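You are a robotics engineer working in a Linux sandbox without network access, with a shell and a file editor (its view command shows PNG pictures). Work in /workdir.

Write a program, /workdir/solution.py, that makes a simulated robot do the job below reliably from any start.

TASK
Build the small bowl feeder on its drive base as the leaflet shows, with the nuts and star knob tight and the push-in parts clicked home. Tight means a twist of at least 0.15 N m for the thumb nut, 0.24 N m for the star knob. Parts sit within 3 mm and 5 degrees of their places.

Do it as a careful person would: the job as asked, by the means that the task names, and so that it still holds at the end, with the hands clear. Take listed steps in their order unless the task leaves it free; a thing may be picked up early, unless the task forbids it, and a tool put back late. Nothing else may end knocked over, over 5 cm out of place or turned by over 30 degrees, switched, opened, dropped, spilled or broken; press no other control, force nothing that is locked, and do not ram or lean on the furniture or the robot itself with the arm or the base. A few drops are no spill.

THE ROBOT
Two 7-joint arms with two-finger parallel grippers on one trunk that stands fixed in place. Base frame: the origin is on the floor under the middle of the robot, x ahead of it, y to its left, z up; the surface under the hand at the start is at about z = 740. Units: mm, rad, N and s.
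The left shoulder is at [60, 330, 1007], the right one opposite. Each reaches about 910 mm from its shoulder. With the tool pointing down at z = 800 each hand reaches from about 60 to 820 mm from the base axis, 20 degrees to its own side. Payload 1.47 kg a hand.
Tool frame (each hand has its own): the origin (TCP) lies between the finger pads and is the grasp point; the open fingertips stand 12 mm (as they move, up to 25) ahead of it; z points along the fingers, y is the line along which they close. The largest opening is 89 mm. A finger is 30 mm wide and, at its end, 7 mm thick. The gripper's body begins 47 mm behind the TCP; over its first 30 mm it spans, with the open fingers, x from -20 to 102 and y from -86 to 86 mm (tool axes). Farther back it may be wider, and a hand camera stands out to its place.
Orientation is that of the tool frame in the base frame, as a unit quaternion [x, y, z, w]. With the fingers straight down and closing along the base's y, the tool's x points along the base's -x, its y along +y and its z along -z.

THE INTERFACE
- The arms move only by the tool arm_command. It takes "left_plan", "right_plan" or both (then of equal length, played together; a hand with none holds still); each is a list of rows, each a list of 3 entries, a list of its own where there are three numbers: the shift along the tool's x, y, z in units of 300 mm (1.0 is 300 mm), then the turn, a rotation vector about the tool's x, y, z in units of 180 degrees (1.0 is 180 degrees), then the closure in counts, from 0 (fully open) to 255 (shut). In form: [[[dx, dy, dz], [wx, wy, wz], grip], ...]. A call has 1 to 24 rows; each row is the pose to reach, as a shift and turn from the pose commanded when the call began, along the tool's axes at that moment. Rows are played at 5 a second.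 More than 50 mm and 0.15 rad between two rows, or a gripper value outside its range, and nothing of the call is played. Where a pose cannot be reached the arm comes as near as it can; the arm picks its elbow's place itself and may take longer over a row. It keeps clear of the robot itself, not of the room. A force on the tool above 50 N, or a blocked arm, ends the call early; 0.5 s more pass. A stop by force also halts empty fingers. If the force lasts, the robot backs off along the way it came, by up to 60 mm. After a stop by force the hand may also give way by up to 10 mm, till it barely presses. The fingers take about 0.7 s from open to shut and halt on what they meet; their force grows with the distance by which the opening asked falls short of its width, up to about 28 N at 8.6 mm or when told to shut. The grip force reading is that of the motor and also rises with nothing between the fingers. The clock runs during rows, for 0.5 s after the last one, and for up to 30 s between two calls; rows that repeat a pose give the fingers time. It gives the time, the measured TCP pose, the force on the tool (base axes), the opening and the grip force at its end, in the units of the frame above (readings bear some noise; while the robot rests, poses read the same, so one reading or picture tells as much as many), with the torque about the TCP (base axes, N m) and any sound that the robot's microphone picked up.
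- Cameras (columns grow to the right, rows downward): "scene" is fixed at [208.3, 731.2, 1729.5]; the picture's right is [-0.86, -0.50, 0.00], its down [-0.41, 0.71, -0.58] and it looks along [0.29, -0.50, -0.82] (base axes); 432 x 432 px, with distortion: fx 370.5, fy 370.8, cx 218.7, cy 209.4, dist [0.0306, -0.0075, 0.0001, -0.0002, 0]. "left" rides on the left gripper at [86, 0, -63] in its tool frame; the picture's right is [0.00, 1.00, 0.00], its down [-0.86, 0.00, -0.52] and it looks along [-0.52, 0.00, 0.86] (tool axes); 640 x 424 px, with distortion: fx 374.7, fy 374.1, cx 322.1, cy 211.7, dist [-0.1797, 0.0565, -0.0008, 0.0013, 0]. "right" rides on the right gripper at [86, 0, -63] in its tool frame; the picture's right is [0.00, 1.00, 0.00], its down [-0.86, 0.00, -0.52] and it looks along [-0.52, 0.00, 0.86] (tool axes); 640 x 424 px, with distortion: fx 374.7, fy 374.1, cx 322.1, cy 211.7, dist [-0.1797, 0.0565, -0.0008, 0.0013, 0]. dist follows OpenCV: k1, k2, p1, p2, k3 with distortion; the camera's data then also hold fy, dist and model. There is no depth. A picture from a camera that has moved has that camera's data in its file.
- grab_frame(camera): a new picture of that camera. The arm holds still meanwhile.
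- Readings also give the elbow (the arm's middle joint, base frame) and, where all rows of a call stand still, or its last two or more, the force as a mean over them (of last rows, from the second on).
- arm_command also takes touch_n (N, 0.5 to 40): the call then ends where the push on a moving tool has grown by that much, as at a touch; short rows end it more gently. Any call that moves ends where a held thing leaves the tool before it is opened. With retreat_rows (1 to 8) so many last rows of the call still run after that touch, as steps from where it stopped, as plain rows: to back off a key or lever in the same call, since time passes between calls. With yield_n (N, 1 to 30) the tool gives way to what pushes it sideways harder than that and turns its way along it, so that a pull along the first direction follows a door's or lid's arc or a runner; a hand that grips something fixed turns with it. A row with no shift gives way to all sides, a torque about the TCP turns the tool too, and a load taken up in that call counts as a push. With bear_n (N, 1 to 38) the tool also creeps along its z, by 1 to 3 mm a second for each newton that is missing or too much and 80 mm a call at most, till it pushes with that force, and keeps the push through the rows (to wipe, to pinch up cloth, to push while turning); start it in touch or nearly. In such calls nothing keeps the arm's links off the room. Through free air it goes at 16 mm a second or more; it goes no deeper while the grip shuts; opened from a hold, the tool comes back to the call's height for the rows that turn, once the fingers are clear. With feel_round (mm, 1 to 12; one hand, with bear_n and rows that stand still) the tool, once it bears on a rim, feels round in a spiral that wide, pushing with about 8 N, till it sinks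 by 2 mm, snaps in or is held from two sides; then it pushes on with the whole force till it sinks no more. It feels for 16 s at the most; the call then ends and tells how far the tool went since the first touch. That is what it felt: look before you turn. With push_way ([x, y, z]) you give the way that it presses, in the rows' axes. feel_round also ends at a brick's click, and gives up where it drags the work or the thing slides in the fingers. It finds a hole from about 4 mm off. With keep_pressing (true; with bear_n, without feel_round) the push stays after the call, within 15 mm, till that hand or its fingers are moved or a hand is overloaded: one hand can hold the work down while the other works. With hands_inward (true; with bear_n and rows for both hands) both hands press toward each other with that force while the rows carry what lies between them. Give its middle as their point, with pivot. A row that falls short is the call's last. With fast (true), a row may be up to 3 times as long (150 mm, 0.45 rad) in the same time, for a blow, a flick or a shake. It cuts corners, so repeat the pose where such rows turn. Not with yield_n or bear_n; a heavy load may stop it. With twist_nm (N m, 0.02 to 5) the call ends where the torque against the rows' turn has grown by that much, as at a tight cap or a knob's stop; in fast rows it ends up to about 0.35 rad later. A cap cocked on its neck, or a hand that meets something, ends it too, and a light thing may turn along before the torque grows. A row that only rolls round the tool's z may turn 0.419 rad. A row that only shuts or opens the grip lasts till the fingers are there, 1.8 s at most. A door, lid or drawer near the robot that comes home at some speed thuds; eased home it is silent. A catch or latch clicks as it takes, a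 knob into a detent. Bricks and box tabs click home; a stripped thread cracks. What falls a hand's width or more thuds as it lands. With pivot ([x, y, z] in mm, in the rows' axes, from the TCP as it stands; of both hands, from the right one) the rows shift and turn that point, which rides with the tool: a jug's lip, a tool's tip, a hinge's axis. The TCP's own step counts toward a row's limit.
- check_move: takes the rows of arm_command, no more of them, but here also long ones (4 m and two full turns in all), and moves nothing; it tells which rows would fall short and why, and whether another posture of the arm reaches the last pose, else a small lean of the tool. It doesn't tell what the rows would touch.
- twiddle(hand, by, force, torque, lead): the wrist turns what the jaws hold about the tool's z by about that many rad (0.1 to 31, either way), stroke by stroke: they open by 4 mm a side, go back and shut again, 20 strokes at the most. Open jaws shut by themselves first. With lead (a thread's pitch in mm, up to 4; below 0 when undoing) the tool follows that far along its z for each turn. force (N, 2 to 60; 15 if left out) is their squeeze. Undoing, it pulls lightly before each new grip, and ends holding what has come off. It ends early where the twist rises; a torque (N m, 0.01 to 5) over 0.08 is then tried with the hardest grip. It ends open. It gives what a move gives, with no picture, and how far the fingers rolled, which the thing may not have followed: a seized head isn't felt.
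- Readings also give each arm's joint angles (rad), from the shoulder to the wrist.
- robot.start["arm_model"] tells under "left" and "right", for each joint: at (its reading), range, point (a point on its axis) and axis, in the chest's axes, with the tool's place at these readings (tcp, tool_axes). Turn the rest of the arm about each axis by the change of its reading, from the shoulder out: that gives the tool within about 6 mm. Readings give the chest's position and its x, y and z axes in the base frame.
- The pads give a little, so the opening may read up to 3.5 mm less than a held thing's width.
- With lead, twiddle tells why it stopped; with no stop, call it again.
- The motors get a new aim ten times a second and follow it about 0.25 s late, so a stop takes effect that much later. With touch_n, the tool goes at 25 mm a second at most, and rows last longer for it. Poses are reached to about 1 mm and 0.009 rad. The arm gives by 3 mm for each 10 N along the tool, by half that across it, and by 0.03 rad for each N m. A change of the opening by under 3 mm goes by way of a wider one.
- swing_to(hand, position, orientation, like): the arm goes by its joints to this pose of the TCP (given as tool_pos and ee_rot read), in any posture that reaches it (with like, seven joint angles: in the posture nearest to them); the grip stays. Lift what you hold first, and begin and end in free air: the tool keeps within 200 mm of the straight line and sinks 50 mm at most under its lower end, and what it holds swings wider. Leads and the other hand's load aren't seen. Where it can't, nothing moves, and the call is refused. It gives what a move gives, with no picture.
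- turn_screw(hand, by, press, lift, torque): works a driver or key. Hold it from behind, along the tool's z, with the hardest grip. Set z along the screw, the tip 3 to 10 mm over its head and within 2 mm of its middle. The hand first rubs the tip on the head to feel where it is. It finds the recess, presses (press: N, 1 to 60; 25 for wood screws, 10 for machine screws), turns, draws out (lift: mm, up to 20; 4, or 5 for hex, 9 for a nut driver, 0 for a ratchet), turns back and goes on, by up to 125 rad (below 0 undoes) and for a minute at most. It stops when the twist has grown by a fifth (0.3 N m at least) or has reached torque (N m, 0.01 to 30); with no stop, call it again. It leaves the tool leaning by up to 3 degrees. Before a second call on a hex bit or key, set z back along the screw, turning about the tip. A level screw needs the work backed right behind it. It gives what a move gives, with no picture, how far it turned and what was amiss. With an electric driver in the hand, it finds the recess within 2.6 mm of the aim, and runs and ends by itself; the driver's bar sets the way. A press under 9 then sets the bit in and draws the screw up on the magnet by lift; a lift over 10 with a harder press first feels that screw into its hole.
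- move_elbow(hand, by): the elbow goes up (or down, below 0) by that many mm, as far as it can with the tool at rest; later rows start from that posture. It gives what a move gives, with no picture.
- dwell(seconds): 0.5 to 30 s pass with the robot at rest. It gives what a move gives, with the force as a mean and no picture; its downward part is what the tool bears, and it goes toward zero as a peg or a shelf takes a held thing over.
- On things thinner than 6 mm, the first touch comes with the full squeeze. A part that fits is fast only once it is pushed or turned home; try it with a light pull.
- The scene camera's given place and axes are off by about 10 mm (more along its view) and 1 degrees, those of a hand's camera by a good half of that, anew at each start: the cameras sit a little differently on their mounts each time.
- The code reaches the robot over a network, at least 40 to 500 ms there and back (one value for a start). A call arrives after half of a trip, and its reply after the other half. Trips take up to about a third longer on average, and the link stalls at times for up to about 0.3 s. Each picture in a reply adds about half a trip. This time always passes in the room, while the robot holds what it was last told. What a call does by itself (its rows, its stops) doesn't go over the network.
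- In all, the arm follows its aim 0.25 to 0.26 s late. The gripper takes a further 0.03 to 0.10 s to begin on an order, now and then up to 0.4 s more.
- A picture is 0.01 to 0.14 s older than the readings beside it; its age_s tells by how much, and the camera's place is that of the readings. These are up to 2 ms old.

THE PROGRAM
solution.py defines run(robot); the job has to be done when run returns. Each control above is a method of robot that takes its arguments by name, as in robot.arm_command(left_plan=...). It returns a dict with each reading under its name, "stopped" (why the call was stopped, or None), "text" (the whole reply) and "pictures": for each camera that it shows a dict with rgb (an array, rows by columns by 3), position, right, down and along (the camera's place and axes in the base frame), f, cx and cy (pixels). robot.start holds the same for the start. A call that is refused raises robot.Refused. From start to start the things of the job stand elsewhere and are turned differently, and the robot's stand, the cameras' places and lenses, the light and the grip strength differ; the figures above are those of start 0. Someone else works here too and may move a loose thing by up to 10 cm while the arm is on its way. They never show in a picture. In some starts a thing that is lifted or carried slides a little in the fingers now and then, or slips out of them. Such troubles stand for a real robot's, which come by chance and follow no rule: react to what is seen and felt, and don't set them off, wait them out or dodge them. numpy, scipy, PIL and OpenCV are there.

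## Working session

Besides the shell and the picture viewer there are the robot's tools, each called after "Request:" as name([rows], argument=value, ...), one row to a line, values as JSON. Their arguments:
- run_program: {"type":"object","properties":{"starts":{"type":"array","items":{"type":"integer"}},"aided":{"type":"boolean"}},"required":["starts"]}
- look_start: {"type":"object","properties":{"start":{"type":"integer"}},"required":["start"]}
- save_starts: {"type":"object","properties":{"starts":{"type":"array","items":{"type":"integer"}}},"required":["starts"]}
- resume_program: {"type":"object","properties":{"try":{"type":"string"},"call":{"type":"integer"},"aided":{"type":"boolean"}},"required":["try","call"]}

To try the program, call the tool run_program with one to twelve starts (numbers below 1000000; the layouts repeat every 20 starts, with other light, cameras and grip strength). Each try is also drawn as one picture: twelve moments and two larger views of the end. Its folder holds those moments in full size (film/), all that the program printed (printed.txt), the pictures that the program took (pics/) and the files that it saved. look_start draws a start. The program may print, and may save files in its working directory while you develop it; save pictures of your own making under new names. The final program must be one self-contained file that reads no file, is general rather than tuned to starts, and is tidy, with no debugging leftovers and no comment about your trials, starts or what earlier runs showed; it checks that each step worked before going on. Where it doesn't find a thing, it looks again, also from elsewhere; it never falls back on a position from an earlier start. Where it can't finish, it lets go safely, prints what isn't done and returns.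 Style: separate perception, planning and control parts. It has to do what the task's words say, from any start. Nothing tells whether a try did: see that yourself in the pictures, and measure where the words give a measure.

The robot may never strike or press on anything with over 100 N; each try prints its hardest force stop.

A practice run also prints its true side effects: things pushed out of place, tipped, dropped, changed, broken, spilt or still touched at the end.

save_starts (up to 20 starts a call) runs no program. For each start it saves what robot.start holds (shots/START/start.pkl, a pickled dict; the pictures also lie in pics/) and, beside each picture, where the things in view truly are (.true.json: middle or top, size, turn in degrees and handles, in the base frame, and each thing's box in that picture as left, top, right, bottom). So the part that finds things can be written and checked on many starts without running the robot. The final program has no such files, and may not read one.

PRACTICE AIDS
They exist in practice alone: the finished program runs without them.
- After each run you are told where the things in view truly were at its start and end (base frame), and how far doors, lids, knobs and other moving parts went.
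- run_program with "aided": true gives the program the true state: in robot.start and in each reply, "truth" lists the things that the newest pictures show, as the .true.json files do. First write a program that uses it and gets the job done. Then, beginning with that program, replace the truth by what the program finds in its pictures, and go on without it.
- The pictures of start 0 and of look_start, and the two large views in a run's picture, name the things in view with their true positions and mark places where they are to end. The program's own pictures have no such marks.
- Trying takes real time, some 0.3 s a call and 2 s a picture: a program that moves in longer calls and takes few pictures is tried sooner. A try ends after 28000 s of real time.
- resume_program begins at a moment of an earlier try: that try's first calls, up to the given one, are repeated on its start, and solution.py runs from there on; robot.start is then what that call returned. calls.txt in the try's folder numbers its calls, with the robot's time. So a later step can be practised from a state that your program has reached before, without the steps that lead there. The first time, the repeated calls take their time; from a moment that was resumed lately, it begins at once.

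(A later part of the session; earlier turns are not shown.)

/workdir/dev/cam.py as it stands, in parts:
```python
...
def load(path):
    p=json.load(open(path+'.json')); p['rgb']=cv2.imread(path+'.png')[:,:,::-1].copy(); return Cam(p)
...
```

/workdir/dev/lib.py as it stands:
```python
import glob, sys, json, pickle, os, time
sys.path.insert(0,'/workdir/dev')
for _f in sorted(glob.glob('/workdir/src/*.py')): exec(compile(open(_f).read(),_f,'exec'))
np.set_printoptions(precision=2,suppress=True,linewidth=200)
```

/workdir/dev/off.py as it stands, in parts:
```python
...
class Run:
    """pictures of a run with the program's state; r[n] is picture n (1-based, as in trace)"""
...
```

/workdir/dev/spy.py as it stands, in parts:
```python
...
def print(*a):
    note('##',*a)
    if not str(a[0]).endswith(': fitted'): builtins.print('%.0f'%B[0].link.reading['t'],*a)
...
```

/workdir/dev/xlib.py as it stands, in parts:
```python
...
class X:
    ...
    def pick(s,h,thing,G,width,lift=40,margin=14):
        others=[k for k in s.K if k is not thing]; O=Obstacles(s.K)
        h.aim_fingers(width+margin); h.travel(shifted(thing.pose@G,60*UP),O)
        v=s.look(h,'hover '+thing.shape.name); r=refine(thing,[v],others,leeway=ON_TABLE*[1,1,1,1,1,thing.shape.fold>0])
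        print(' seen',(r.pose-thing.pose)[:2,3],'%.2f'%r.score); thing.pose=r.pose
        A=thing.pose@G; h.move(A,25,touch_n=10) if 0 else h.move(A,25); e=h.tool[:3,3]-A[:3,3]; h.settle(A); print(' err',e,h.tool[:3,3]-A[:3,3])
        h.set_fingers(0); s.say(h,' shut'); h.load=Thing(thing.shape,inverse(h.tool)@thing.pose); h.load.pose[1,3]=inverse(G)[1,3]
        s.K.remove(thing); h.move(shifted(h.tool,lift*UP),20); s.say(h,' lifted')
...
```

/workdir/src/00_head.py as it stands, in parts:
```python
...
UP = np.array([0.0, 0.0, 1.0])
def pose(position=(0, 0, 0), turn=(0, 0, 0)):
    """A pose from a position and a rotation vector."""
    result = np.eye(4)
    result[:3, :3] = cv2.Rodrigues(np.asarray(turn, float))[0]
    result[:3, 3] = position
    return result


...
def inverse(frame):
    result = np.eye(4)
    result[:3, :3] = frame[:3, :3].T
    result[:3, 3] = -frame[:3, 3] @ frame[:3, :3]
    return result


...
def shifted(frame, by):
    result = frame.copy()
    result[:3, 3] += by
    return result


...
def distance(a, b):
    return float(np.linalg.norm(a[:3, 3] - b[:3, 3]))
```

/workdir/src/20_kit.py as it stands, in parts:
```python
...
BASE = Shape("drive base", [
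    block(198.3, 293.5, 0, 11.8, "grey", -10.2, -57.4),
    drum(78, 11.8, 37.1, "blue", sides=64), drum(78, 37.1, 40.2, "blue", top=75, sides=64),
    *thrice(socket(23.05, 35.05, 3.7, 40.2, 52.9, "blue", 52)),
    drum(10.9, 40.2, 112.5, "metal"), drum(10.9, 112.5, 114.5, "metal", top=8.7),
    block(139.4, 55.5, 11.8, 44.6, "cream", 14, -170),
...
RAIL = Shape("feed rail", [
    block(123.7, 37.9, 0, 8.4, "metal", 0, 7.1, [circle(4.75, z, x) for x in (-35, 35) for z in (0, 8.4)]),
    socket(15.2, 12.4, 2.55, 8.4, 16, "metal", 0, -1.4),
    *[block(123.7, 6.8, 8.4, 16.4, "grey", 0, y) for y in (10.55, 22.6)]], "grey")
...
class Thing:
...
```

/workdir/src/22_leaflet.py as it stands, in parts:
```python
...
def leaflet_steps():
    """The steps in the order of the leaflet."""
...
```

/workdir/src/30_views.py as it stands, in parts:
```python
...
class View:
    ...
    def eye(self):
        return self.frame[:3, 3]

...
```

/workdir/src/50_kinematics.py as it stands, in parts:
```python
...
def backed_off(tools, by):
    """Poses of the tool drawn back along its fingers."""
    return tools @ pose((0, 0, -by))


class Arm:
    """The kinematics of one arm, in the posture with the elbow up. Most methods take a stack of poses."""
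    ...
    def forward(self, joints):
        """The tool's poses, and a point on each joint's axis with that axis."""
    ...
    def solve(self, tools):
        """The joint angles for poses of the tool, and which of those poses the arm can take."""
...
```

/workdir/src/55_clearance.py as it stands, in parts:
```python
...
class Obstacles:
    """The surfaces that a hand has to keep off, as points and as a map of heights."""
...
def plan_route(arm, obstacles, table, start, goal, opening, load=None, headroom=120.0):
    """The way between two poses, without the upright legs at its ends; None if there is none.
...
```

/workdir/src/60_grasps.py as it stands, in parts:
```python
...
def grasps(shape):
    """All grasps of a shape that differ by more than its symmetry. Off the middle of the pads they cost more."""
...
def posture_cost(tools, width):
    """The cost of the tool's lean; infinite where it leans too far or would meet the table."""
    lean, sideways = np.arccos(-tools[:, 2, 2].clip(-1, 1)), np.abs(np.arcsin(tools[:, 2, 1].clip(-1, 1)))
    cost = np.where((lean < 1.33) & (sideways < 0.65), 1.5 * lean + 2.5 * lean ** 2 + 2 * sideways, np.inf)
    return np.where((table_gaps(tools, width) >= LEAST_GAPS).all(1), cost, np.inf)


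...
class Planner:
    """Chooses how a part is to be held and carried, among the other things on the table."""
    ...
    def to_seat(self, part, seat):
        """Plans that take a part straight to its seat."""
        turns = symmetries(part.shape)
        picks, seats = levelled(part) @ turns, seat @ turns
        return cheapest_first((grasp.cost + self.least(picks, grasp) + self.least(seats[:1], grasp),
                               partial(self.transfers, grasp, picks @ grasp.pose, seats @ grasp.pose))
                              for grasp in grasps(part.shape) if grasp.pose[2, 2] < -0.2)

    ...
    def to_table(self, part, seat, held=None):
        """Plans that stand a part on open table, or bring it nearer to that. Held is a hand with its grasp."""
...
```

```bash
cd /workdir && cat dev/tp.py | head -40; cd dev; cat > rail5.py <<'E'
from off import *
r=Run('017_start5'); v=r[len(r)]
st=pickle.load(open('/workdir/shots/5/start.pkl','rb'))
chest=np.eye(4); chest[:3]=np.c_[np.transpose(st['chest axes']),st['chest position']]
arms=[Arm(st['arm_model'][s],chest) for s in ('left','right')]
part=[t for t in v.things if t.shape is RAIL][0]; print(part.pose[:3,3],arms[1].shoulder)
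others=[t for t in v.things if t is not part]
P=Planner(arms,v.m['table'],others,[])
for g in grasps(RAIL):
    T=(part.pose@g.pose)[None]
    if np.isfinite(posture_cost(T,g.pinch.width))[0] and g.possible:
        j,ok=arms[1].solve(np.vstack([T,backed_off(T,g.standoff)]))
        e=np.linalg.norm(arms[1].forward(j)[0][:,:3,3]-np.vstack([T,backed_off(T,g.standoff)])[:,:3,3],axis=1)
        if e.max()<25: print(g.pinch.point,T[0,:3,2].round(2),T[0,:3,0].round(1),'%.1f'%g.cost,ok,e.round(1),j[0].round(2))
E
python rail5.py | head -30
```

```text
# offline check of the planner on the true layouts
from off import *
from multiprocessing import Pool
def layout(n):
    st=pickle.load(open('shots/%d/start.pkl'%n,'rb')); chest=np.eye(4); chest[:3]=np.c_[np.transpose(st['chest axes']),st['chest position']]
    return [Arm(st['arm_model'][h],chest) for h in('left','right')]
SH={s.name:s for s in [BASE,LEAFLET,RACK,FULL_RACK,PILLAR,POST,*LOOSE]}
def scene(d):
    K=[Thing(SH[n],p) for n,p in pickle.load(open(d+'/scene.pkl','rb'))[1]]
    r=[k for k in K if k.shape is FULL_RACK][0]; r.shape=RACK; K+=[Thing(s,r.pose@at) for s,at in IN_RACK]
    c=K[0].pose[:2,3]; return K,np.array([c-[268,708],c-[268,708]+[720,1310]])
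def lean(T): return round(np.degrees(np.arccos(-T[2,2].clip(-1,1)))*np.sign(-T[2,0] or 1))
def first(plans,part,K,table,tries=25):
    O=Obstacles([k for k in K if k is not part]); A=Obstacles(K)
    for n,p in enumerate(itertools.islice(plans,tries)):
        w=plan_route(p.arm,O,table,p.pick,shifted(p.goal,25*UP),round(p.grasp.pinch.width),Thing(part.shape,inverse(p.grasp.pose)))
        if w is not None and plan_route(p.arm,A,table,p.arm.waiting,backed_off(p.pick,p.grasp.standoff),p.grasp.opening) is not None: return n,p,w
    return None,None,None
def f(d):
    arms=layout(int(d.split('start')[1])); K,table=scene(d); out=[d]
    for step in leaflet_steps():
        seat=K[0].pose@step.seat; c=[k for k in K if k.shape is step.shape and not k.fitted]
        if not c: continue
        part=min(c,key=lambda k:distance(k.pose,seat)); t0=time.time()
        P=Planner(arms,table,[k for k in K if k is not part],[]); n,p,w=first(P.to_seat(part,seat),part,K,table); txt=''
        if p is None or p.cost>8:
            txt='DIRECT %s -> stage'%(p and round(p.cost,1)); n,q,w=first(P.to_table(part,seat),part,K,table)
            if q is None: txt+=' NONE'
            else:
                txt+=' %.1f lean %d'%(q.cost,lean(q.pick)); part.pose=q.goal@inverse(q.grasp.pose); n,p,w=first(P.to_seat(part,seat),part,K,table)
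        out.append('%-14s %s %s %.1fs'%(step.shape.name,txt,p and '#%d %s cost %.1f grip %.1f lean %d'%(n,'LR'[arms.index(p.arm)],p.cost,p.grasp.cost,lean(p.pick)),time.time()-t0))
        part.pose=seat; part.fitted=True
    print('\n  '.join(out))
if __name__=='__main__':
    cv2.setNumThreads(1)
    with Pool(2) as p: p.map(f,[RUNS[int(a)] for a in sys.argv[1:]] or RUNS,1)
[ 782.29 -137.65  740.  ] [  60.13 -329.98 1007.  ]
(0, 7.1, 6) [ 0.02  0.26 -0.97] [-0.1 -1.  -0.3] 2.5 [False  True] [13.8  0. ] [0.19 1.29 0.   0.62 0.27 1.19 1.75]
(0, 7.1, 6) [ 0.04  0.5  -0.87] [-0.1 -0.9 -0.5] 3.6 [ True  True] [0.1 0. ] [0.12 1.2  0.   0.82 0.59 1.09 1.51]
(0, 7.1, 6) [ 0.07  0.86 -0.5 ] [0.  0.5 0.9] 3.6 [ True  True] [0. 0.] [-0.02  1.32  0.    0.8   1.14  1.26 -2.03]
(0, 7.1, 6) [ 0.06  0.7  -0.71] [0.1 0.7 0.7] 3.6 [ True  True] [0.1 0. ] [ 0.05  1.22  0.    0.87  0.89  1.13 -1.87]
(0, 7.1, 6) [ 0.04  0.5  -0.87] [0.1 0.9 0.5] 3.6 [ True  True] [0.1 0. ] [ 0.12  1.2   0.    0.82  0.59  1.08 -1.63]
(0, 7.1, 6) [ 0.02  0.26 -0.97] [0.1 1.  0.3] 2.5 [False  True] [11.6  0. ] [ 0.19  1.29  0.    0.62  0.27  1.19 -1.39]
(0, 7.1, 6) [ 0.02  0.26 -0.97] [0.1 1.  0.3] 3.6 [False False] [24.7  4.9] [ 0.2   1.3   0.    0.62  0.27  1.2  -1.38]
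(35, 7.1, 6) [ 0.04  0.5  -0.87] [-0.1 -0.9 -0.5] 3.9 [ True  True] [0.2 0. ] [0.17 1.27 0.   0.7  0.57 1.1  1.58]
(35, 7.1, 6) [ 0.07  0.86 -0.5 ] [0.  0.5 0.9] 3.9 [ True  True] [0.1 0. ] [ 0.04  1.34  0.    0.76  1.16  1.22 -2.  ]
(35, 7.1, 6) [ 0.06  0.7  -0.71] [0.1 0.7 0.7] 3.9 [ True  True] [0.2 0. ] [ 0.1   1.25  0.    0.81  0.89  1.11 -1.81]
(35, 7.1, 6) [ 0.04  0.5  -0.87] [0.1 0.9 0.5] 3.9 [ True  True] [0.2 0. ] [ 0.17  1.26  0.    0.7   0.57  1.1  -1.56]
(-35, 7.1, 6) [ 0.02  0.26 -0.97] [-0.1 -1.  -0.3] 3.1 [ True  True] [0.1 0. ] [0.15 1.2  0.   0.77 0.28 1.13 1.68]
(-35, 7.1, 6) [ 0.02  0.26 -0.97] [-0.1 -1.  -0.3] 4.2 [ True  True] [0.1 0. ] [0.15 1.2  0.   0.75 0.28 1.14 1.69]
(-35, 7.1, 6) [ 0.02  0.26 -0.97] [-0.1 -1.  -0.3] 3.0 [ True  True] [0.1 0. ] [0.15 1.21 0.   0.75 0.28 1.14 1.69]
(-35, 7.1, 6) [ 0.04  0.5  -0.87] [-0.1 -0.9 -0.5] 4.2 [ True  True] [0. 0.] [0.08 1.16 0.   0.89 0.59 1.08 1.45]
(-35, 7.1, 6) [ 0.07  0.86 -0.5 ] [0.  0.5 0.9] 4.2 [ True  True] [0. 0.] [-0.07  1.31  0.    0.81  1.12  1.3  -2.05]
(-35, 7.1, 6) [ 0.06  0.7  -0.71] [0.1 0.7 0.7] 4.2 [ True  True] [0.1 0. ] [-0.    1.19  0.    0.9   0.88  1.15 -1.91]
(-35, 7.1, 6) [ 0.04  0.5  -0.87] [0.1 0.9 0.5] 4.2 [ True  True] [0. 0.] [ 0.08  1.16  0.    0.89  0.59  1.08 -1.69]
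(-35, 7.1, 6) [ 0.02  0.26 -0.97] [0.1 1.  0.3] 3.1 [ True  True] [0.1 0. ] [ 0.15  1.19  0.    0.77  0.28  1.13 -1.46]
(-35, 7.1, 6) [ 0.02  0.26 -0.97] [0.1 1.  0.3] 4.2 [ True  True] [0.1 0. ] [ 0.15  1.2   0.    0.76  0.28  1.14 -1.45]
(-35, 7.1, 6) [ 0.02  0.26 -0.97] [0.1 1.  0.3] 3.0 [ True  True] [0.1 0. ] [ 0.15  1.21  0.    0.75  0.28  1.13 -1.45]
```

```bash
cd /workdir/dev; sed -i '/^for g in grasps/,$d' rail5.py; cat >> rail5.py <<'E'
base=[t for t in v.things if t.shape is BASE][0]; step=[s for s in leaflet_steps() if s.shape is RAIL][0]; seat=base.pose@step.seat
print([(t.shape.name,t.pose[:2,3].round()) for t in others if distance(t.pose,part.pose)<350])
for nm,plans in (('seat',P.to_seat(part,seat)),('table',P.to_table(part,seat))):
    t0=time.time()
    for k,p in enumerate(itertools.islice(plans,8)):
        w=plan_route(p.arm,P.obstacles,v.m['table'],p.pick,shifted(p.goal,25*UP),38,Thing(RAIL,inverse(p.grasp.pose)))
        a=plan_route(p.arm,Obstacles(v.things),v.m['table'],p.arm.waiting,backed_off(p.pick,p.grasp.standoff),48)
        print(nm,k,'%.1f'%p.cost,p.pick[:3,2].round(2),w is not None,a is not None)
    print(time.time()-t0)
E
python rail5.py | head -30
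```

```text
[ 782.29 -137.65  740.  ] [  60.13 -329.98 1007.  ]
[('rack', array([ 565., -260.])), ('speed knob', array([448., -64.])), ('fuse', array([494., -65.])), ('relay', array([538., -65.])), ('square post', array([ 565., -320.]))]
4.974134922027588
22.752525091171265
```

```bash
cd /workdir && ls && wc -l src/* && cat src/00_head* src/10_solids* src/20_kit*
```

```text
dev
pics
runs
shots
solution.py
src
start0
v
    81 src/00_head.py
   103 src/10_solids.py
   117 src/20_kit.py
    60 src/22_leaflet.py
    25 src/25_gripper.py
   143 src/30_views.py
   166 src/35_edges.py
   198 src/40_search.py
    79 src/50_kinematics.py
   152 src/55_clearance.py
   188 src/60_grasps.py
   181 src/70_hand.py
   159 src/80_bench.py
   262 src/85_builder.py
  1914 total
"""Builds the small bowl feeder on its drive base.

The file has five parts: the shapes of the kit, perception (finding those shapes in
the hand cameras' pictures), planning (reach and clearance), control (moving, gripping,
fitting, screwing) and the job itself. Lengths are in mm, angles in rad, forces in N,
and poses are 4 x 4 matrices in the robot's base frame.
"""
import itertools
import re
from collections import Counter
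from contextlib import suppress
from dataclasses import dataclass, field, replace
from functools import cache, cached_property, partial

import cv2
import numpy as np
from scipy.spatial.transform import Rotation

PI = np.pi
TABLE_Z = 740.0
UP = np.array([0.0, 0.0, 1.0])


def pose(position=(0, 0, 0), turn=(0, 0, 0)):
    """A pose from a position and a rotation vector."""
    result = np.eye(4)
    result[:3, :3] = cv2.Rodrigues(np.asarray(turn, float))[0]
    result[:3, 3] = position
    return result


def poses_of(turns, positions):
    """A stack of poses from rotation matrices and positions."""
    result = np.tile(np.eye(4), (len(positions), 1, 1))
    result[:, :3, :3], result[:, :3, 3] = turns, positions
    return result


def upright(x=0.0, y=0.0, z=0.0, yaw=0.0):
    c, s = np.cos(yaw), np.sin(yaw)
    return np.array([[c, -s, 0, x], [s, c, 0, y], [0, 0, 1, z], [0, 0, 0, 1.0]])


def inverse(frame):
    result = np.eye(4)
    result[:3, :3] = frame[:3, :3].T
    result[:3, 3] = -frame[:3, 3] @ frame[:3, :3]
    return result


def place(frame, points):
    """Points given in a frame, as seen from outside it."""
    return np.asarray(points, float) @ frame[:3, :3].T + frame[:3, 3]


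def shifted(frame, by):
    result = frame.copy()
    result[:3, 3] += by
    return result


def rotation_vector(frame):
    return Rotation.from_matrix(frame[:3, :3]).as_rotvec()


def yaw_of(frame):
    return np.arctan2(frame[1, 0], frame[0, 0])


def wrap(angle, period=2 * PI):
    return (angle + period / 2) % period - period / 2


def unit(vectors):
    return vectors / np.maximum(np.linalg.norm(vectors, axis=-1, keepdims=True), 1e-9)


def distance(a, b):
    return float(np.linalg.norm(a[:3, 3] - b[:3, 3]))


# ======================================================================================
# Shapes
# ======================================================================================

def circle(radius, z, x=0.0, y=0.0, sides=24, start=0.0):
    angle = start + np.arange(sides) * 2 * PI / sides
    return np.c_[x + radius * np.cos(angle), y + radius * np.sin(angle), np.full(sides, z)]


def oblong(length, width, z, x=0.0, y=0.0):
    return np.array([[1, 1, 0], [-1, 1, 0], [-1, -1, 0], [1, -1, 0]]) * [length / 2, width / 2, 0] + [x, y, z]


class Solid:
    """A convex body between two level outlines, with the rims of any holes in its ends."""
    closed = True

    def __init__(self, foot, head, colour, smooth=False, holes=()):
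        self.foot, self.head, self.colour, self.smooth, self.holes = foot, head, colour, smooth, holes
        sides = unit(np.cross(np.roll(foot, -1, 0) - foot, head - foot))
        self.normals = np.vstack([sides, UP, -UP])
        self.offsets = (self.normals * np.vstack([foot, head[:1], foot[:1]])).sum(1)

    def moved(self, frame):
        return Solid(place(frame, self.foot), place(frame, self.head), self.colour, self.smooth,
                     [place(frame, hole) for hole in self.holes])

    def edges(self):
        """Rows of: start, end, and the normals of the two faces where only an outline shows."""
        rows = [np.c_[ring, np.roll(ring, -1, 0), np.zeros((len(ring), 6))]
                for ring in (self.foot, self.head, *self.holes)]
        sides = self.normals[:-2] * self.smooth
        return np.vstack(rows + [np.c_[self.foot, self.head, sides, np.roll(sides, 1, 0)]])

    def faces(self):
        """For each face: its corners, its outward normal and its colour."""
        sides = np.stack([self.foot, np.roll(self.foot, -1, 0), np.roll(self.head, -1, 0), self.head], 1)
        if not self.closed:
            return [(side, way * normal, self.colour) for side, normal in zip(sides, self.normals) for way in (1, -1)]
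        return ([(face, normal, self.colour) for face, normal in zip([*sides, self.head, self.foot], self.normals)]
                + [(hole, UP if hole[0, 2] > self.foot[0, 2] else -UP, "hole") for hole in self.holes])

    def hides(self, points, eye):
        """Whether the body lies between each point and the eye."""
        outside = points @ self.normals.T - self.offsets + 0.25
        growth = (eye - points) @ self.normals.T
        crossing = -outside / np.where(np.abs(growth) < 1e-9, 1e-9, growth)
        enters = np.where(growth < 0, crossing, 0).max(1)
        leaves = np.where(growth >= 0, crossing, 1).min(1)
        return enters < leaves

    def skin(self, spacing):
        """Points spread over the sides and the top."""
        def steps(a, b):
            return int(np.linalg.norm(a - b, axis=-1).max() / spacing) + 2
        rings = np.stack([self.foot, self.head])
        after = np.roll(rings, -1, 1)
        foot, head = np.hstack(np.linspace(rings, after, steps(rings, after) - 1, endpoint=False))
        inner = np.broadcast_to(head.mean(0), head.shape) if self.closed else head
        points = np.vstack([*np.linspace(foot, head, steps(foot, head)), *np.linspace(head, inner, steps(head, inner))])
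        return points[np.unique(np.round(points / (0.7 * spacing)), axis=0, return_index=True)[1]]


class Wall(Solid):
    """The thin side of an open vessel, seen from above."""
    closed = False

    def hides(self, points, eye):
        inner, z = np.hypot(*self.holes[0][0, :2]), self.head[0, 2]
        at_rim = points + (eye - points) * ((z - points[:, 2]) / (eye[2] - points[:, 2]))[:, None]
        return super().hides(points, eye) & (np.hypot(*at_rim[:, :2].T) > inner)


class Lobed(Solid):
    """A body with a wavy outline, which hides what its round core hides."""

    @cached_property
    def core(self):
        (r0, z0), (r1, z1) = ((np.hypot(*ring[:, :2].T).min(), ring[0, 2]) for ring in (self.foot, self.head))
        return drum(r0, z0, z1, self.colour, top=r1)

    def hides(self, points, eye):
        return self.core.hides(points, eye)


def block(length, width, z0, z1, colour, x=0.0, y=0.0, holes=()):
    return Solid(oblong(length, width, z0, x, y), oblong(length, width, z1, x, y), colour, holes=holes)


def drum(radius, z0, z1, colour, x=0.0, y=0.0, top=None, bore=None, foot_bore=None, sides=24):
    holes = [circle(size, z, x, y, sides) for size, z in ((bore, z1), (foot_bore, z0)) if size]
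    return Solid(circle(radius, z0, x, y, sides), circle(top or radius, z1, x, y, sides), colour, True, holes)


def socket(length, width, wall, z0, z1, colour, x=0.0, y=0.0):
    """Four walls round a pocket of the given size."""
    return block(length + 2 * wall, width + 2 * wall, z0, z1, colour, x, y, [oblong(length, width, z1, x, y)])


def thrice(*solids):
    return [solid.moved(upright(yaw=k * 2 * PI / 3)) for k in range(3) for solid in solids]


@dataclass(eq=False)
class Shape:
    """A kind of thing. Its frame has the origin under its axis, on the face that it stands on."""
    name: str
    solids: list
    key: str                # the colour by which it is first noticed
    fold: int = 1           # how many turns about z look the same; 0 for a round thing
    plain: bool = True      # whether its faces have only the colours given

    def __post_init__(self):
        self.edges = np.vstack([solid.edges() for solid in self.solids])
        self.corners = np.vstack([ring for solid in self.solids for ring in (solid.foot, solid.head)])
        self.radius = np.hypot(*self.corners[:, :2].T).max()
        self.height = self.corners[:, 2].max()
        self.centre = (self.corners.min(0) + self.corners.max(0)) / 2
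        self.extent = np.linalg.norm(self.corners - self.centre, axis=1).max()

    @cached_property
    def skin(self):
        return np.vstack([solid.skin(3.0 if self.radius < 100 else 5.0) for solid in self.solids])

    @cached_property
    def faces(self):
        """All faces' corners in one array, where each face begins in it, their normals and colours."""
        rings, normals, colours = zip(*(face for solid in self.solids for face in solid.faces()))
        return np.vstack(rings), np.cumsum([0, *map(len, rings)]), np.array(normals), colours


def lobes(radius, depth, z):
    ring = circle(1.0, z, sides=36)
    ring[:, :2] *= (radius + depth * np.cos(np.arange(36) * PI / 3))[:, None]
    return ring


BASE = Shape("drive base", [
    block(198.3, 293.5, 0, 11.8, "grey", -10.2, -57.4),
    drum(78, 11.8, 37.1, "blue", sides=64), drum(78, 37.1, 40.2, "blue", top=75, sides=64),
    *thrice(socket(23.05, 35.05, 3.7, 40.2, 52.9, "blue", 52)),
    drum(10.9, 40.2, 112.5, "metal"), drum(10.9, 112.5, 114.5, "metal", top=8.7),
    block(139.4, 55.5, 11.8, 44.6, "cream", 14, -170),
    drum(2.9, 44.6, 58, "metal", -32, -170),
    drum(9.7, 44.6, 57, "dark", 13, -170, bore=6.3),
    socket(22.8, 28.8, 2.75, 44.6, 53.5, "dark", 58, -170),
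    socket(14.75, 14.75, 3.75, 11.8, 43.9, "metal", 35, -105),
    *[drum(12.1, 11.8, 31.9, "metal", -91.6, y, bore=9.25) for y in (-85, -155)]], "blue")
RACK = Shape("rack", [block(36, 199, 0, 2, "grey"), block(35.7, 159.8, 2, 26.3, "wood")], "wood", 2)
LEAFLET = Shape("leaflet", [Solid(oblong(195, 420, 0), oblong(3, 420, 257, 51), "cream")], "cream", plain=False)

KNOB = Shape("speed knob", [drum(11.6, 0, 15.8, "yellow", foot_bore=3.7), drum(11.6, 15.8, 17, "yellow", top=10.4)], "yellow", 0)
FUSE = Shape("fuse", [drum(5.5, 0, 13, "metal"), drum(8.2, 13, 27, "red")], "red", 0)
RELAY = Shape("relay", [block(21.4, 27.3, 0, 7, "dark"), block(21.4, 27.3, 7, 35.5, "blue")], "blue", 2)
COIL = Shape("magnet coil", [drum(24, 0, 2.2, "metal", foot_bore=11.8, sides=32), drum(21.8, 2.2, 53.4, "orange", sides=32),
                             drum(24, 53.4, 55.6, "metal", bore=11.8, sides=32)], "orange", 0)
SPRING = Shape("spring pack", [
    block(33.1, 21.5, 0, 22, "metal"), Solid(oblong(5.8, 19, 22, -6.7), oblong(5.8, 19, 62.5, 6.9), "blue"),
    block(21.7, 21.7, 62.5, 76, "metal", 7.1), drum(2.85, 76, 96.3, "metal", 7.1, sides=12)], "blue")
PLATE = Shape("armature plate", [
    *thrice(block(18, 20.7, 0, 7.9, "red", 37), drum(12.4, 0, 7.9, "red", 52.4, bore=4.05, foot_bore=4.05)),
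    drum(30.9, 0, 7.9, "red", sides=32), drum(18.8, 7.9, 31.9, "red"),
    Solid(circle(11.4, 31.9, sides=6, start=0.134), circle(11.4, 39.8, sides=6, start=0.134), "metal"),
    drum(3.9, 39.8, 65.8, "metal", sides=12)], "red", 3)
NUT = Shape("thumb nut", [drum(6.6, 0, 4.4, "brass", foot_bore=3.6), drum(10.7, 4.4, 14.9, "brass", bore=3.6)], "brass", 0)
BOWL = Shape("feeder bowl", [
    drum(70, 0, 6, "green", sides=48),
    Solid(circle(20.9, 6), circle(20.9, 9.8), "grey", True, [circle(12.2, 9.8, sides=6, start=PI / 6)]),
    Wall(circle(79, 0, sides=64), circle(79.3, 45, sides=64), "any", True, [circle(77, 45, sides=64)]),
    block(52, 17.1, 45.4, 47.4, "yellow", 25.9, -75.6), block(52, 2, 47.4, 54, "yellow", 25.9, -83.1)], "green")
CONE = Shape("centre cone", [drum(26, 0, 7.5, "cream", foot_bore=4.6, sides=32),
                             drum(26, 7.5, 11.7, "cream", top=11.2, bore=4.6, sides=32)], "cream", 0)
STAR = Shape("star knob", [
    drum(8.6, 0, 16.5, "brass", foot_bore=4.5), Lobed(lobes(17.2, 1.3, 16.5), lobes(17.6, 1.35, 26.8), "dark", True),
    Lobed(lobes(17.6, 1.35, 26.8), lobes(14.9, 1.2, 29.7), "dark", True)], "dark", 6)
PILLAR = Shape("rail pillar", [drum(8, 0, 165.8, "grey"), drum(3.85, 165.8, 177.6, "grey", sides=12)], "grey", 0)
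RAIL = Shape("feed rail", [
    block(123.7, 37.9, 0, 8.4, "metal", 0, 7.1, [circle(4.75, z, x) for x in (-35, 35) for z in (0, 8.4)]),
    socket(15.2, 12.4, 2.55, 8.4, 16, "metal", 0, -1.4),
    *[block(123.7, 6.8, 8.4, 16.4, "grey", 0, y) for y in (10.55, 22.6)]], "grey")
SENSOR = Shape("rail sensor", [block(14.2, 11.3, 0, 30, "orange", holes=[circle(2.0, 30, sides=12)])], "orange", 2)
POST = Shape("square post", [block(13.4, 13.4, 0, 180, "dark")], "dark", 4)
SWITCH = Shape("level switch", [
    block(27.5, 27.5, 0, 22.5, "green", holes=[oblong(14.75, 14.75, 0)]), block(27.5, 27.5, 22.5, 44, "green"),
    block(50.5, 5.8, 36.2, 39.6, "grey", 39),
    block(2.4, 22.1, 1.2, 37.3, "metal", 65.4)], "green")

IN_RACK = [(POST, upright(0, -60, 4)), (PILLAR, upright(0, 0, 4)), (PILLAR, upright(0, 60, 4))]
FULL_RACK = Shape("rack", RACK.solids + [solid.moved(at) for shape, at in IN_RACK for solid in shape.solids], "wood")

# The loose parts and their numbers, the most telling first.
LOOSE = {BOWL: 1, PLATE: 1, COIL: 1, SPRING: 3, SWITCH: 1, RELAY: 1, RAIL: 1, CONE: 1, STAR: 1, NUT: 3, KNOB: 1,
         SENSOR: 1, FUSE: 1}


@dataclass(eq=False)
class Thing:
    shape: Shape
    pose: np.ndarray
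    score: float = 1.0      # how well the pictures bear it out
    seen: float = 0.0       # how much of its edges they show, in pixels
    fitted: bool = False    # whether it is part of the feeder or the bench
    lost: bool = False      # whether it is no longer at its pose

    @property
    def middle(self):
        return place(self.pose, self.shape.centre)

    @property
    def standing(self):
        """Whether it stands upright on the table or in the rack."""
        return self.pose[2, 2] > 0.9999 and self.pose[2, 3] < TABLE_Z + 5

    def deviation(self, other):
        """How far another pose lies from this one: in mm, and in rad beyond what symmetry hides."""
        turn, fold = self.pose[:3, :3].T @ other[:3, :3], self.shape.fold
        twist = wrap(np.arctan2(turn[1, 0] - turn[0, 1], turn[0, 0] + turn[1, 1]), 2 * PI / fold) if fold else 0.0
        return distance(self.pose, other), np.hypot(np.arccos(turn[2, 2].clip(-1, 1)), twist)
```

```bash
cd /workdir && cat src/22_leaflet* src/25_gripper* src/30_views*
```

```text
@dataclass(frozen=True)
class Pinch:
    """A place where a part can be held."""
    point: tuple            # comes to lie between the pads
    axis: str               # the line along which they close: "x", "y", "z", or "round" for any level one
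    width: float
    depth: float            # how far the fingertips should reach past the point
    floor: float = -np.inf  # the height in the part below which the fingers may not go


PINCHES = {
    KNOB: [Pinch((0, 0, 11), "round", 23.4, 6)],
    FUSE: [Pinch((0, 0, 21), "round", 16.4, 6)],
    RELAY: [Pinch((0, 0, 25), "y", 27.3, 10), Pinch((0, 0, 25), "x", 21.4, 10)],
    COIL: [Pinch((0, 0, 44), "round", 48, 14), Pinch((0, 0, 32), "round", 48, 10)],
    SPRING: [Pinch((7.1, 0, 69), axis, 21.7, 11) for axis in "yx"],
    PLATE: [Pinch((0, 0, 23), "round", 37.6, 11)],
    NUT: [Pinch((0, 0, 10), "round", 21.4, 5)],
    BOWL: [Pinch((78, 0, 36), "x", 5, 13, floor=22.5)],
    CONE: [Pinch((0, 0, 5), "round", 52, 3.3)],
    STAR: [Pinch((0, 0, 22), "y", 36, 7)],
    PILLAR: [Pinch((0, 0, z), "round", 16, 14) for z in (150, 125)],
    RAIL: [*[Pinch((x, 7.1, 6), "y", 37.9, 4) for x in (0, 35, -35)], Pinch((0, 13, 8.2), "z", 16.4, 6)],
    SENSOR: [Pinch((0, 0, 22), "y", 11.3, 9), Pinch((0, 0, 22), "x", 14.2, 9)],
    POST: [Pinch((0, 0, z), "y", 13.4, 14) for z in (164, 135)],
    SWITCH: [Pinch((0, 0, 30), "y", 27.5, 12), Pinch((0, 0, 16), "x", 27.5, 8), Pinch((0, 0, 22), "z", 44, 8)],
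}


@dataclass(eq=False)
class Step:
    """The fitting of one part."""
    shape: Shape
    seat: np.ndarray        # its place, in the frame of the drive base
    entry: float            # how far above that place it stays if it lands on the rim
    rests_on: tuple = ()    # the steps whose parts give it its place, if not the base
    clicks: bool = False
    pitch: float = 0.0      # of its thread, if it is screwed on
    torque: float = 0.0     # N m, a little over what counts as tight
    passage: float = 0.0    # the height of a stud that it has to pass before it enters


def leaflet_steps():
    """The steps in the order of the leaflet."""
    panel = [Step(KNOB, upright(-32, -170, 46.2), 11.8, clicks=True),
             Step(FUSE, upright(13, -170, 45.2), 11.8, clicks=True),
             Step(RELAY, upright(58, -170, 45.6), 7.9, clicks=True)]
    coil = Step(COIL, upright(0, 0, 40.2), 74.3)
    springs = [Step(SPRING, upright(yaw=k * 2 * PI / 3) @ upright(52, 0, 40.2, -PI / 2), 12.7) for k in range(3)]
    plate = Step(PLATE, upright(0, 0, 116.2, np.radians(-7.67)), 20.3, tuple(springs))
    nuts = [Step(NUT, spring.seat @ upright(7.1, 0, 83.9), 12.4, (spring,), pitch=1.0, torque=0.2) for spring in springs]
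    bowl = Step(BOWL, upright(0, 0, 148.1, -PI / 2), 7.9, (plate,), passage=34)
    cone = Step(CONE, upright(0, 0, 158), 24, (plate,))
    star = Step(STAR, upright(0, 0, 169.8), 12.2, (plate,), pitch=1.25, torque=0.3)
    pillars = [Step(PILLAR, upright(-91.6, y, 12), 19.9, clicks=True) for y in (-85, -155)]
    rail = Step(RAIL, upright(-91.6, -120, 177.8, -PI / 2), 11.8, tuple(pillars))
    sensor = Step(SENSOR, rail.seat @ upright(0, -1.4, 8.4), 7.6, (rail,))
    post = Step(POST, upright(35, -105, 12), 31.9)
    switch = Step(SWITCH, upright(35, -105, 170, PI / 2), 22, (post,))
    return [*panel, coil, *springs, plate, *nuts, bowl, cone, star, *pillars, rail, sensor, post, switch]
FULL_OPENING = 88.8
FINGER_HALF_WIDTH = 15.5
SPARE_OPENING = 10.0        # how much wider than a part the fingers open round it


def fingertip(opening):
    """How far the fingertips stand ahead of the TCP; they swing on links."""
    return np.sqrt(55.0 ** 2 - (opening / 2 - 9.0) ** 2) - 30.3


def gripper_boxes(opening):
    """The hand as boxes in the tool's frame: x from, to, y from, to, z from, to; mirrored in y."""
    y, z, x = opening / 2, fingertip(opening), FINGER_HALF_WIDTH
    return np.array([
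        [-x, x, y, y + 7, z - 11, z], [-x, x, y, y + 13.5, z - 42, z - 11], [-x, x, y - 2, y + 18, z - 55, z - 42],
        [-13, 13, y - 2, y + 30, z - 90, z - 50], [-13, 13, y - 2, y + 51, z - 100, z - 59],
        [-25, 25, -55, 55, -90, -47], [-33, 33, -56, 56, -120, -90], [-42, 42, -56, 56, -290, -120],
        [-56, -28, -25, 25, -122, -85], [70, 114, -20, 20, -105, -58], [30, 90, -8, 8, -135, -90]])


def finger_shape(opening):
    """The two fingers, in the tool's frame."""
    return Shape("fingers", [block(x1 - x0, y1 - y0, z0, z1, "dark", (x0 + x1) / 2, side * (y0 + y1) / 2)
                             for x0, x1, y0, y1, z0, z1 in gripper_boxes(opening)[:3] + [-1, 1, 0, 3, 0, 1]
                             for side in (-1, 1)], "dark", plain=False)
# ======================================================================================
# Perception
# ======================================================================================

MOUNT = np.array([[0, -0.8554, -0.518, 86.1], [1, 0, 0, 0], [0, -0.518, 0.8554, -62.8], [0, 0, 0, 1.0]])

# Hue (degrees), saturation and brightness (0 to 1), each from and to.
COLOURS = {
    "table": (151, 194, 0.13, 0.58, 0.08, 2),
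    "yellow": (37, 70, 0.29, 2, 0.12, 2),
    "brass": (34, 75, 0.13, 2, 0.06, 2),
    "orange": (13, 36, 0.45, 2, 0.08, 2),
    "red": (-20, 13, 0.30, 2, 0.10, 2),
    "blue": (200, 236, 0.34, 2, 0.06, 2),
    "green": (112, 151, 0.27, 2, 0.06, 2),
    "cream": (25, 100, -1, 0.29, 0.36, 2),
    "wood": (27, 48, 0.17, 0.60, 0.14, 2),
    "dark": (-99, 399, -1, 0.30, -1, 0.42),
    "grey": (-99, 399, -1, 0.16, 0.18, 2),
    "metal": (-99, 399, -1, 0.25, -1, 2),
}
INKS = [*COLOURS, "hole", "any"]


def classify(rgb):
    """How well each pixel fits each of the colours, from 0 to 1."""
    def band(values, low, high, softness):
        return np.clip(np.minimum(values - low, high - values) / softness + 0.5, 0, 1)

    hue, saturation, brightness = cv2.split(cv2.cvtColor(rgb / 255, cv2.COLOR_RGB2HSV))
    hue, pale = np.where(hue > 300, hue - 360, hue), band(saturation, -1, 0.04, 0.04)
    fits = np.array([np.maximum(band(hue, h0, h1, 6), pale) * band(saturation, s0, s1, 0.06) * band(brightness, b0, b1, 0.08)
                     for h0, h1, s0, s1, b0, b1 in COLOURS.values()])
    fits[1:] *= 1 - fits[0]
    return fits


class Camera:
    """A hand's camera: how it really sits on its mount, and how its data differ from the arm's readings."""

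    def __init__(self):
        self.offset, self.bias, self.count = np.eye(4), np.zeros(6), 0

    def compare(self, given, tool):
        expected = tool @ MOUNT
        difference = np.r_[expected[:3, 3] - given[:3, 3], rotation_vector(expected @ inverse(given))]
        self.count += 1
        self.bias += (difference - self.bias) / self.count

    def unbiased(self, given):
        result = pose(turn=self.bias[3:]) @ given
        result[:3, 3] = given[:3, 3] + self.bias[:3]
        return result


class View:
    """A picture from a hand's camera, taken with the tool at rest at a pose."""

    def __init__(self, picture, camera, tool, opening):
        axes = np.transpose([picture["right"], picture["down"], picture["along"]])
        self.camera, self.given = camera, pose(picture["position"], Rotation.from_matrix(axes).as_rotvec())
        camera.compare(self.given, tool)
        self.fingers = Thing(finger_shape(opening), tool)
        self.focal = np.array([picture["f"], picture.get("fy", picture["f"])])
        self.centre = np.array([picture["cx"], picture["cy"]])
        self.distortion = picture.get("dist", [0.0] * 5)
        self.rgb = cv2.GaussianBlur(np.asarray(picture["rgb"], np.float32), (0, 0), 0.6)
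        self.size = np.array(self.rgb.shape[1::-1])

    @property
    def frame(self):
        return self.camera.unbiased(self.given) @ self.camera.offset

    @property
    def tool(self):
        return self.camera.unbiased(self.given) @ inverse(MOUNT)

    @property
    def eye(self):
        return self.frame[:3, 3]

    def project(self, points):
        local = place(inverse(self.frame), points)
        x, y = np.moveaxis(local[..., :2] / np.maximum(local[..., 2:], 1.0), -1, 0)
        k1, k2, p1, p2, k3 = self.distortion
        r2 = x * x + y * y
        scale = 1 + r2 * (k1 + r2 * (k2 + r2 * k3)) + 2 * (p1 * y + p2 * x)
        return np.stack([x * scale + p2 * r2, y * scale + p1 * r2], -1) * self.focal + self.centre

    def inside(self, pixels, margin=0.0):
        return ((pixels > margin) & (pixels < self.size - 1 - margin)).all(-1)


class Sketch:
    """A picture's colours, freed of distortion, beside a drawing of what is known to be in it."""
    FOCAL, MIDDLE = 340.0, np.array([360, 232])
    RAYS = np.dstack([*np.meshgrid((np.arange(720) - 360) / FOCAL, (np.arange(464) - 232) / FOCAL), np.ones((464, 720))])

    def __init__(self, view, table, known):
        self.eye, self.into = view.eye, inverse(view.frame)
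        rays = self.RAYS @ self.into[:3, :3]
        pixels = view.project(self.eye + 100 * rays).astype(np.float32)
        self.fits = np.uint8(255 * classify(cv2.remap(view.rgb, pixels, None, cv2.INTER_LINEAR)))
        self.depth = (self.eye[2] - TABLE_Z) / np.maximum(-rays[..., 2], 1e-3)
        ground = self.eye[:2] + rays[..., :2] * self.depth[..., None]
        on_table = ((ground > table[0] + 6) & (ground < table[1] - 6)).all(-1)
        self.novelty = np.float32(on_table * (1 - self.fits[0] / 255))
        self.depth[~view.inside(pixels)] = 0
        self.depth[[0, -1]] = self.depth[:, [0, -1]] = 0
        for thing in [view.fingers, *known]:
            self.draw(thing)

    def draw(self, thing):
        """Enters a thing's depth, and how far the picture's colours differ from its own."""
        corners, starts, normals, colours = thing.shape.faces
        frame = self.into @ thing.pose
        corners, normals = place(frame, corners), normals @ frame[:3, :3].T
        offsets = (normals * corners[starts[:-1]]).sum(1)
        pixels = (corners[:, :2] / corners[:, 2:].clip(5) * self.FOCAL + self.MIDDLE).clip(-9999, 9999)
        lows = np.minimum.reduceat(pixels, starts[:-1]).clip(0, 2 * self.MIDDLE).astype(int)
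        highs = (np.maximum.reduceat(pixels, starts[:-1]) + 2).clip(0, 2 * self.MIDDLE).astype(int)
        for k in np.flatnonzero((offsets < -1) & (highs > lows).all(1)):
            window, ink = np.s_[lows[k, 1]:highs[k, 1], lows[k, 0]:highs[k, 0]], INKS.index(colours[k])
            outline = np.int32(16 * (pixels[starts[k]:starts[k + 1]] - lows[k]))
            depth = offsets[k] / np.minimum(self.RAYS[window] @ normals[k], -1e-3)
            front = (cv2.fillPoly(np.zeros(depth.shape, np.uint8), [outline], 1, shift=4) > 0) & (depth < self.depth[window] + 0.1)
            self.depth[window][front] = depth[front]
            differs = 1 - self.fits[ink][window][front] / 255 if ink < len(COLOURS) else 0.4
            self.novelty[window][front] = differs * thing.shape.plain

    def cells(self, local):
        """The pixel of each point, given in the camera's frame, and whether nothing known hides it."""
        x, y, z = np.moveaxis(local, -1, 0)
        scale = self.FOCAL / z.clip(5)
        column, row = ((along * scale + (middle + 0.5)).clip(0, 2 * middle - 1).astype(np.int32)
                       for along, middle in zip((x, y), self.MIDDLE.tolist()))
        cells = row * self.depth.shape[1] + column
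        return cells, (z > 20) & (z < self.depth.take(cells) + 3)

    def evidence(self, cells, inks, firmness):
        """Above 0 where a colour shows that nothing known explains, below 0 where it does not show."""
        fit = self.fits.take(inks * self.depth.size + cells) / np.float32(255)
        return fit * self.novelty.take(cells) - (1 - fit) * firmness
```

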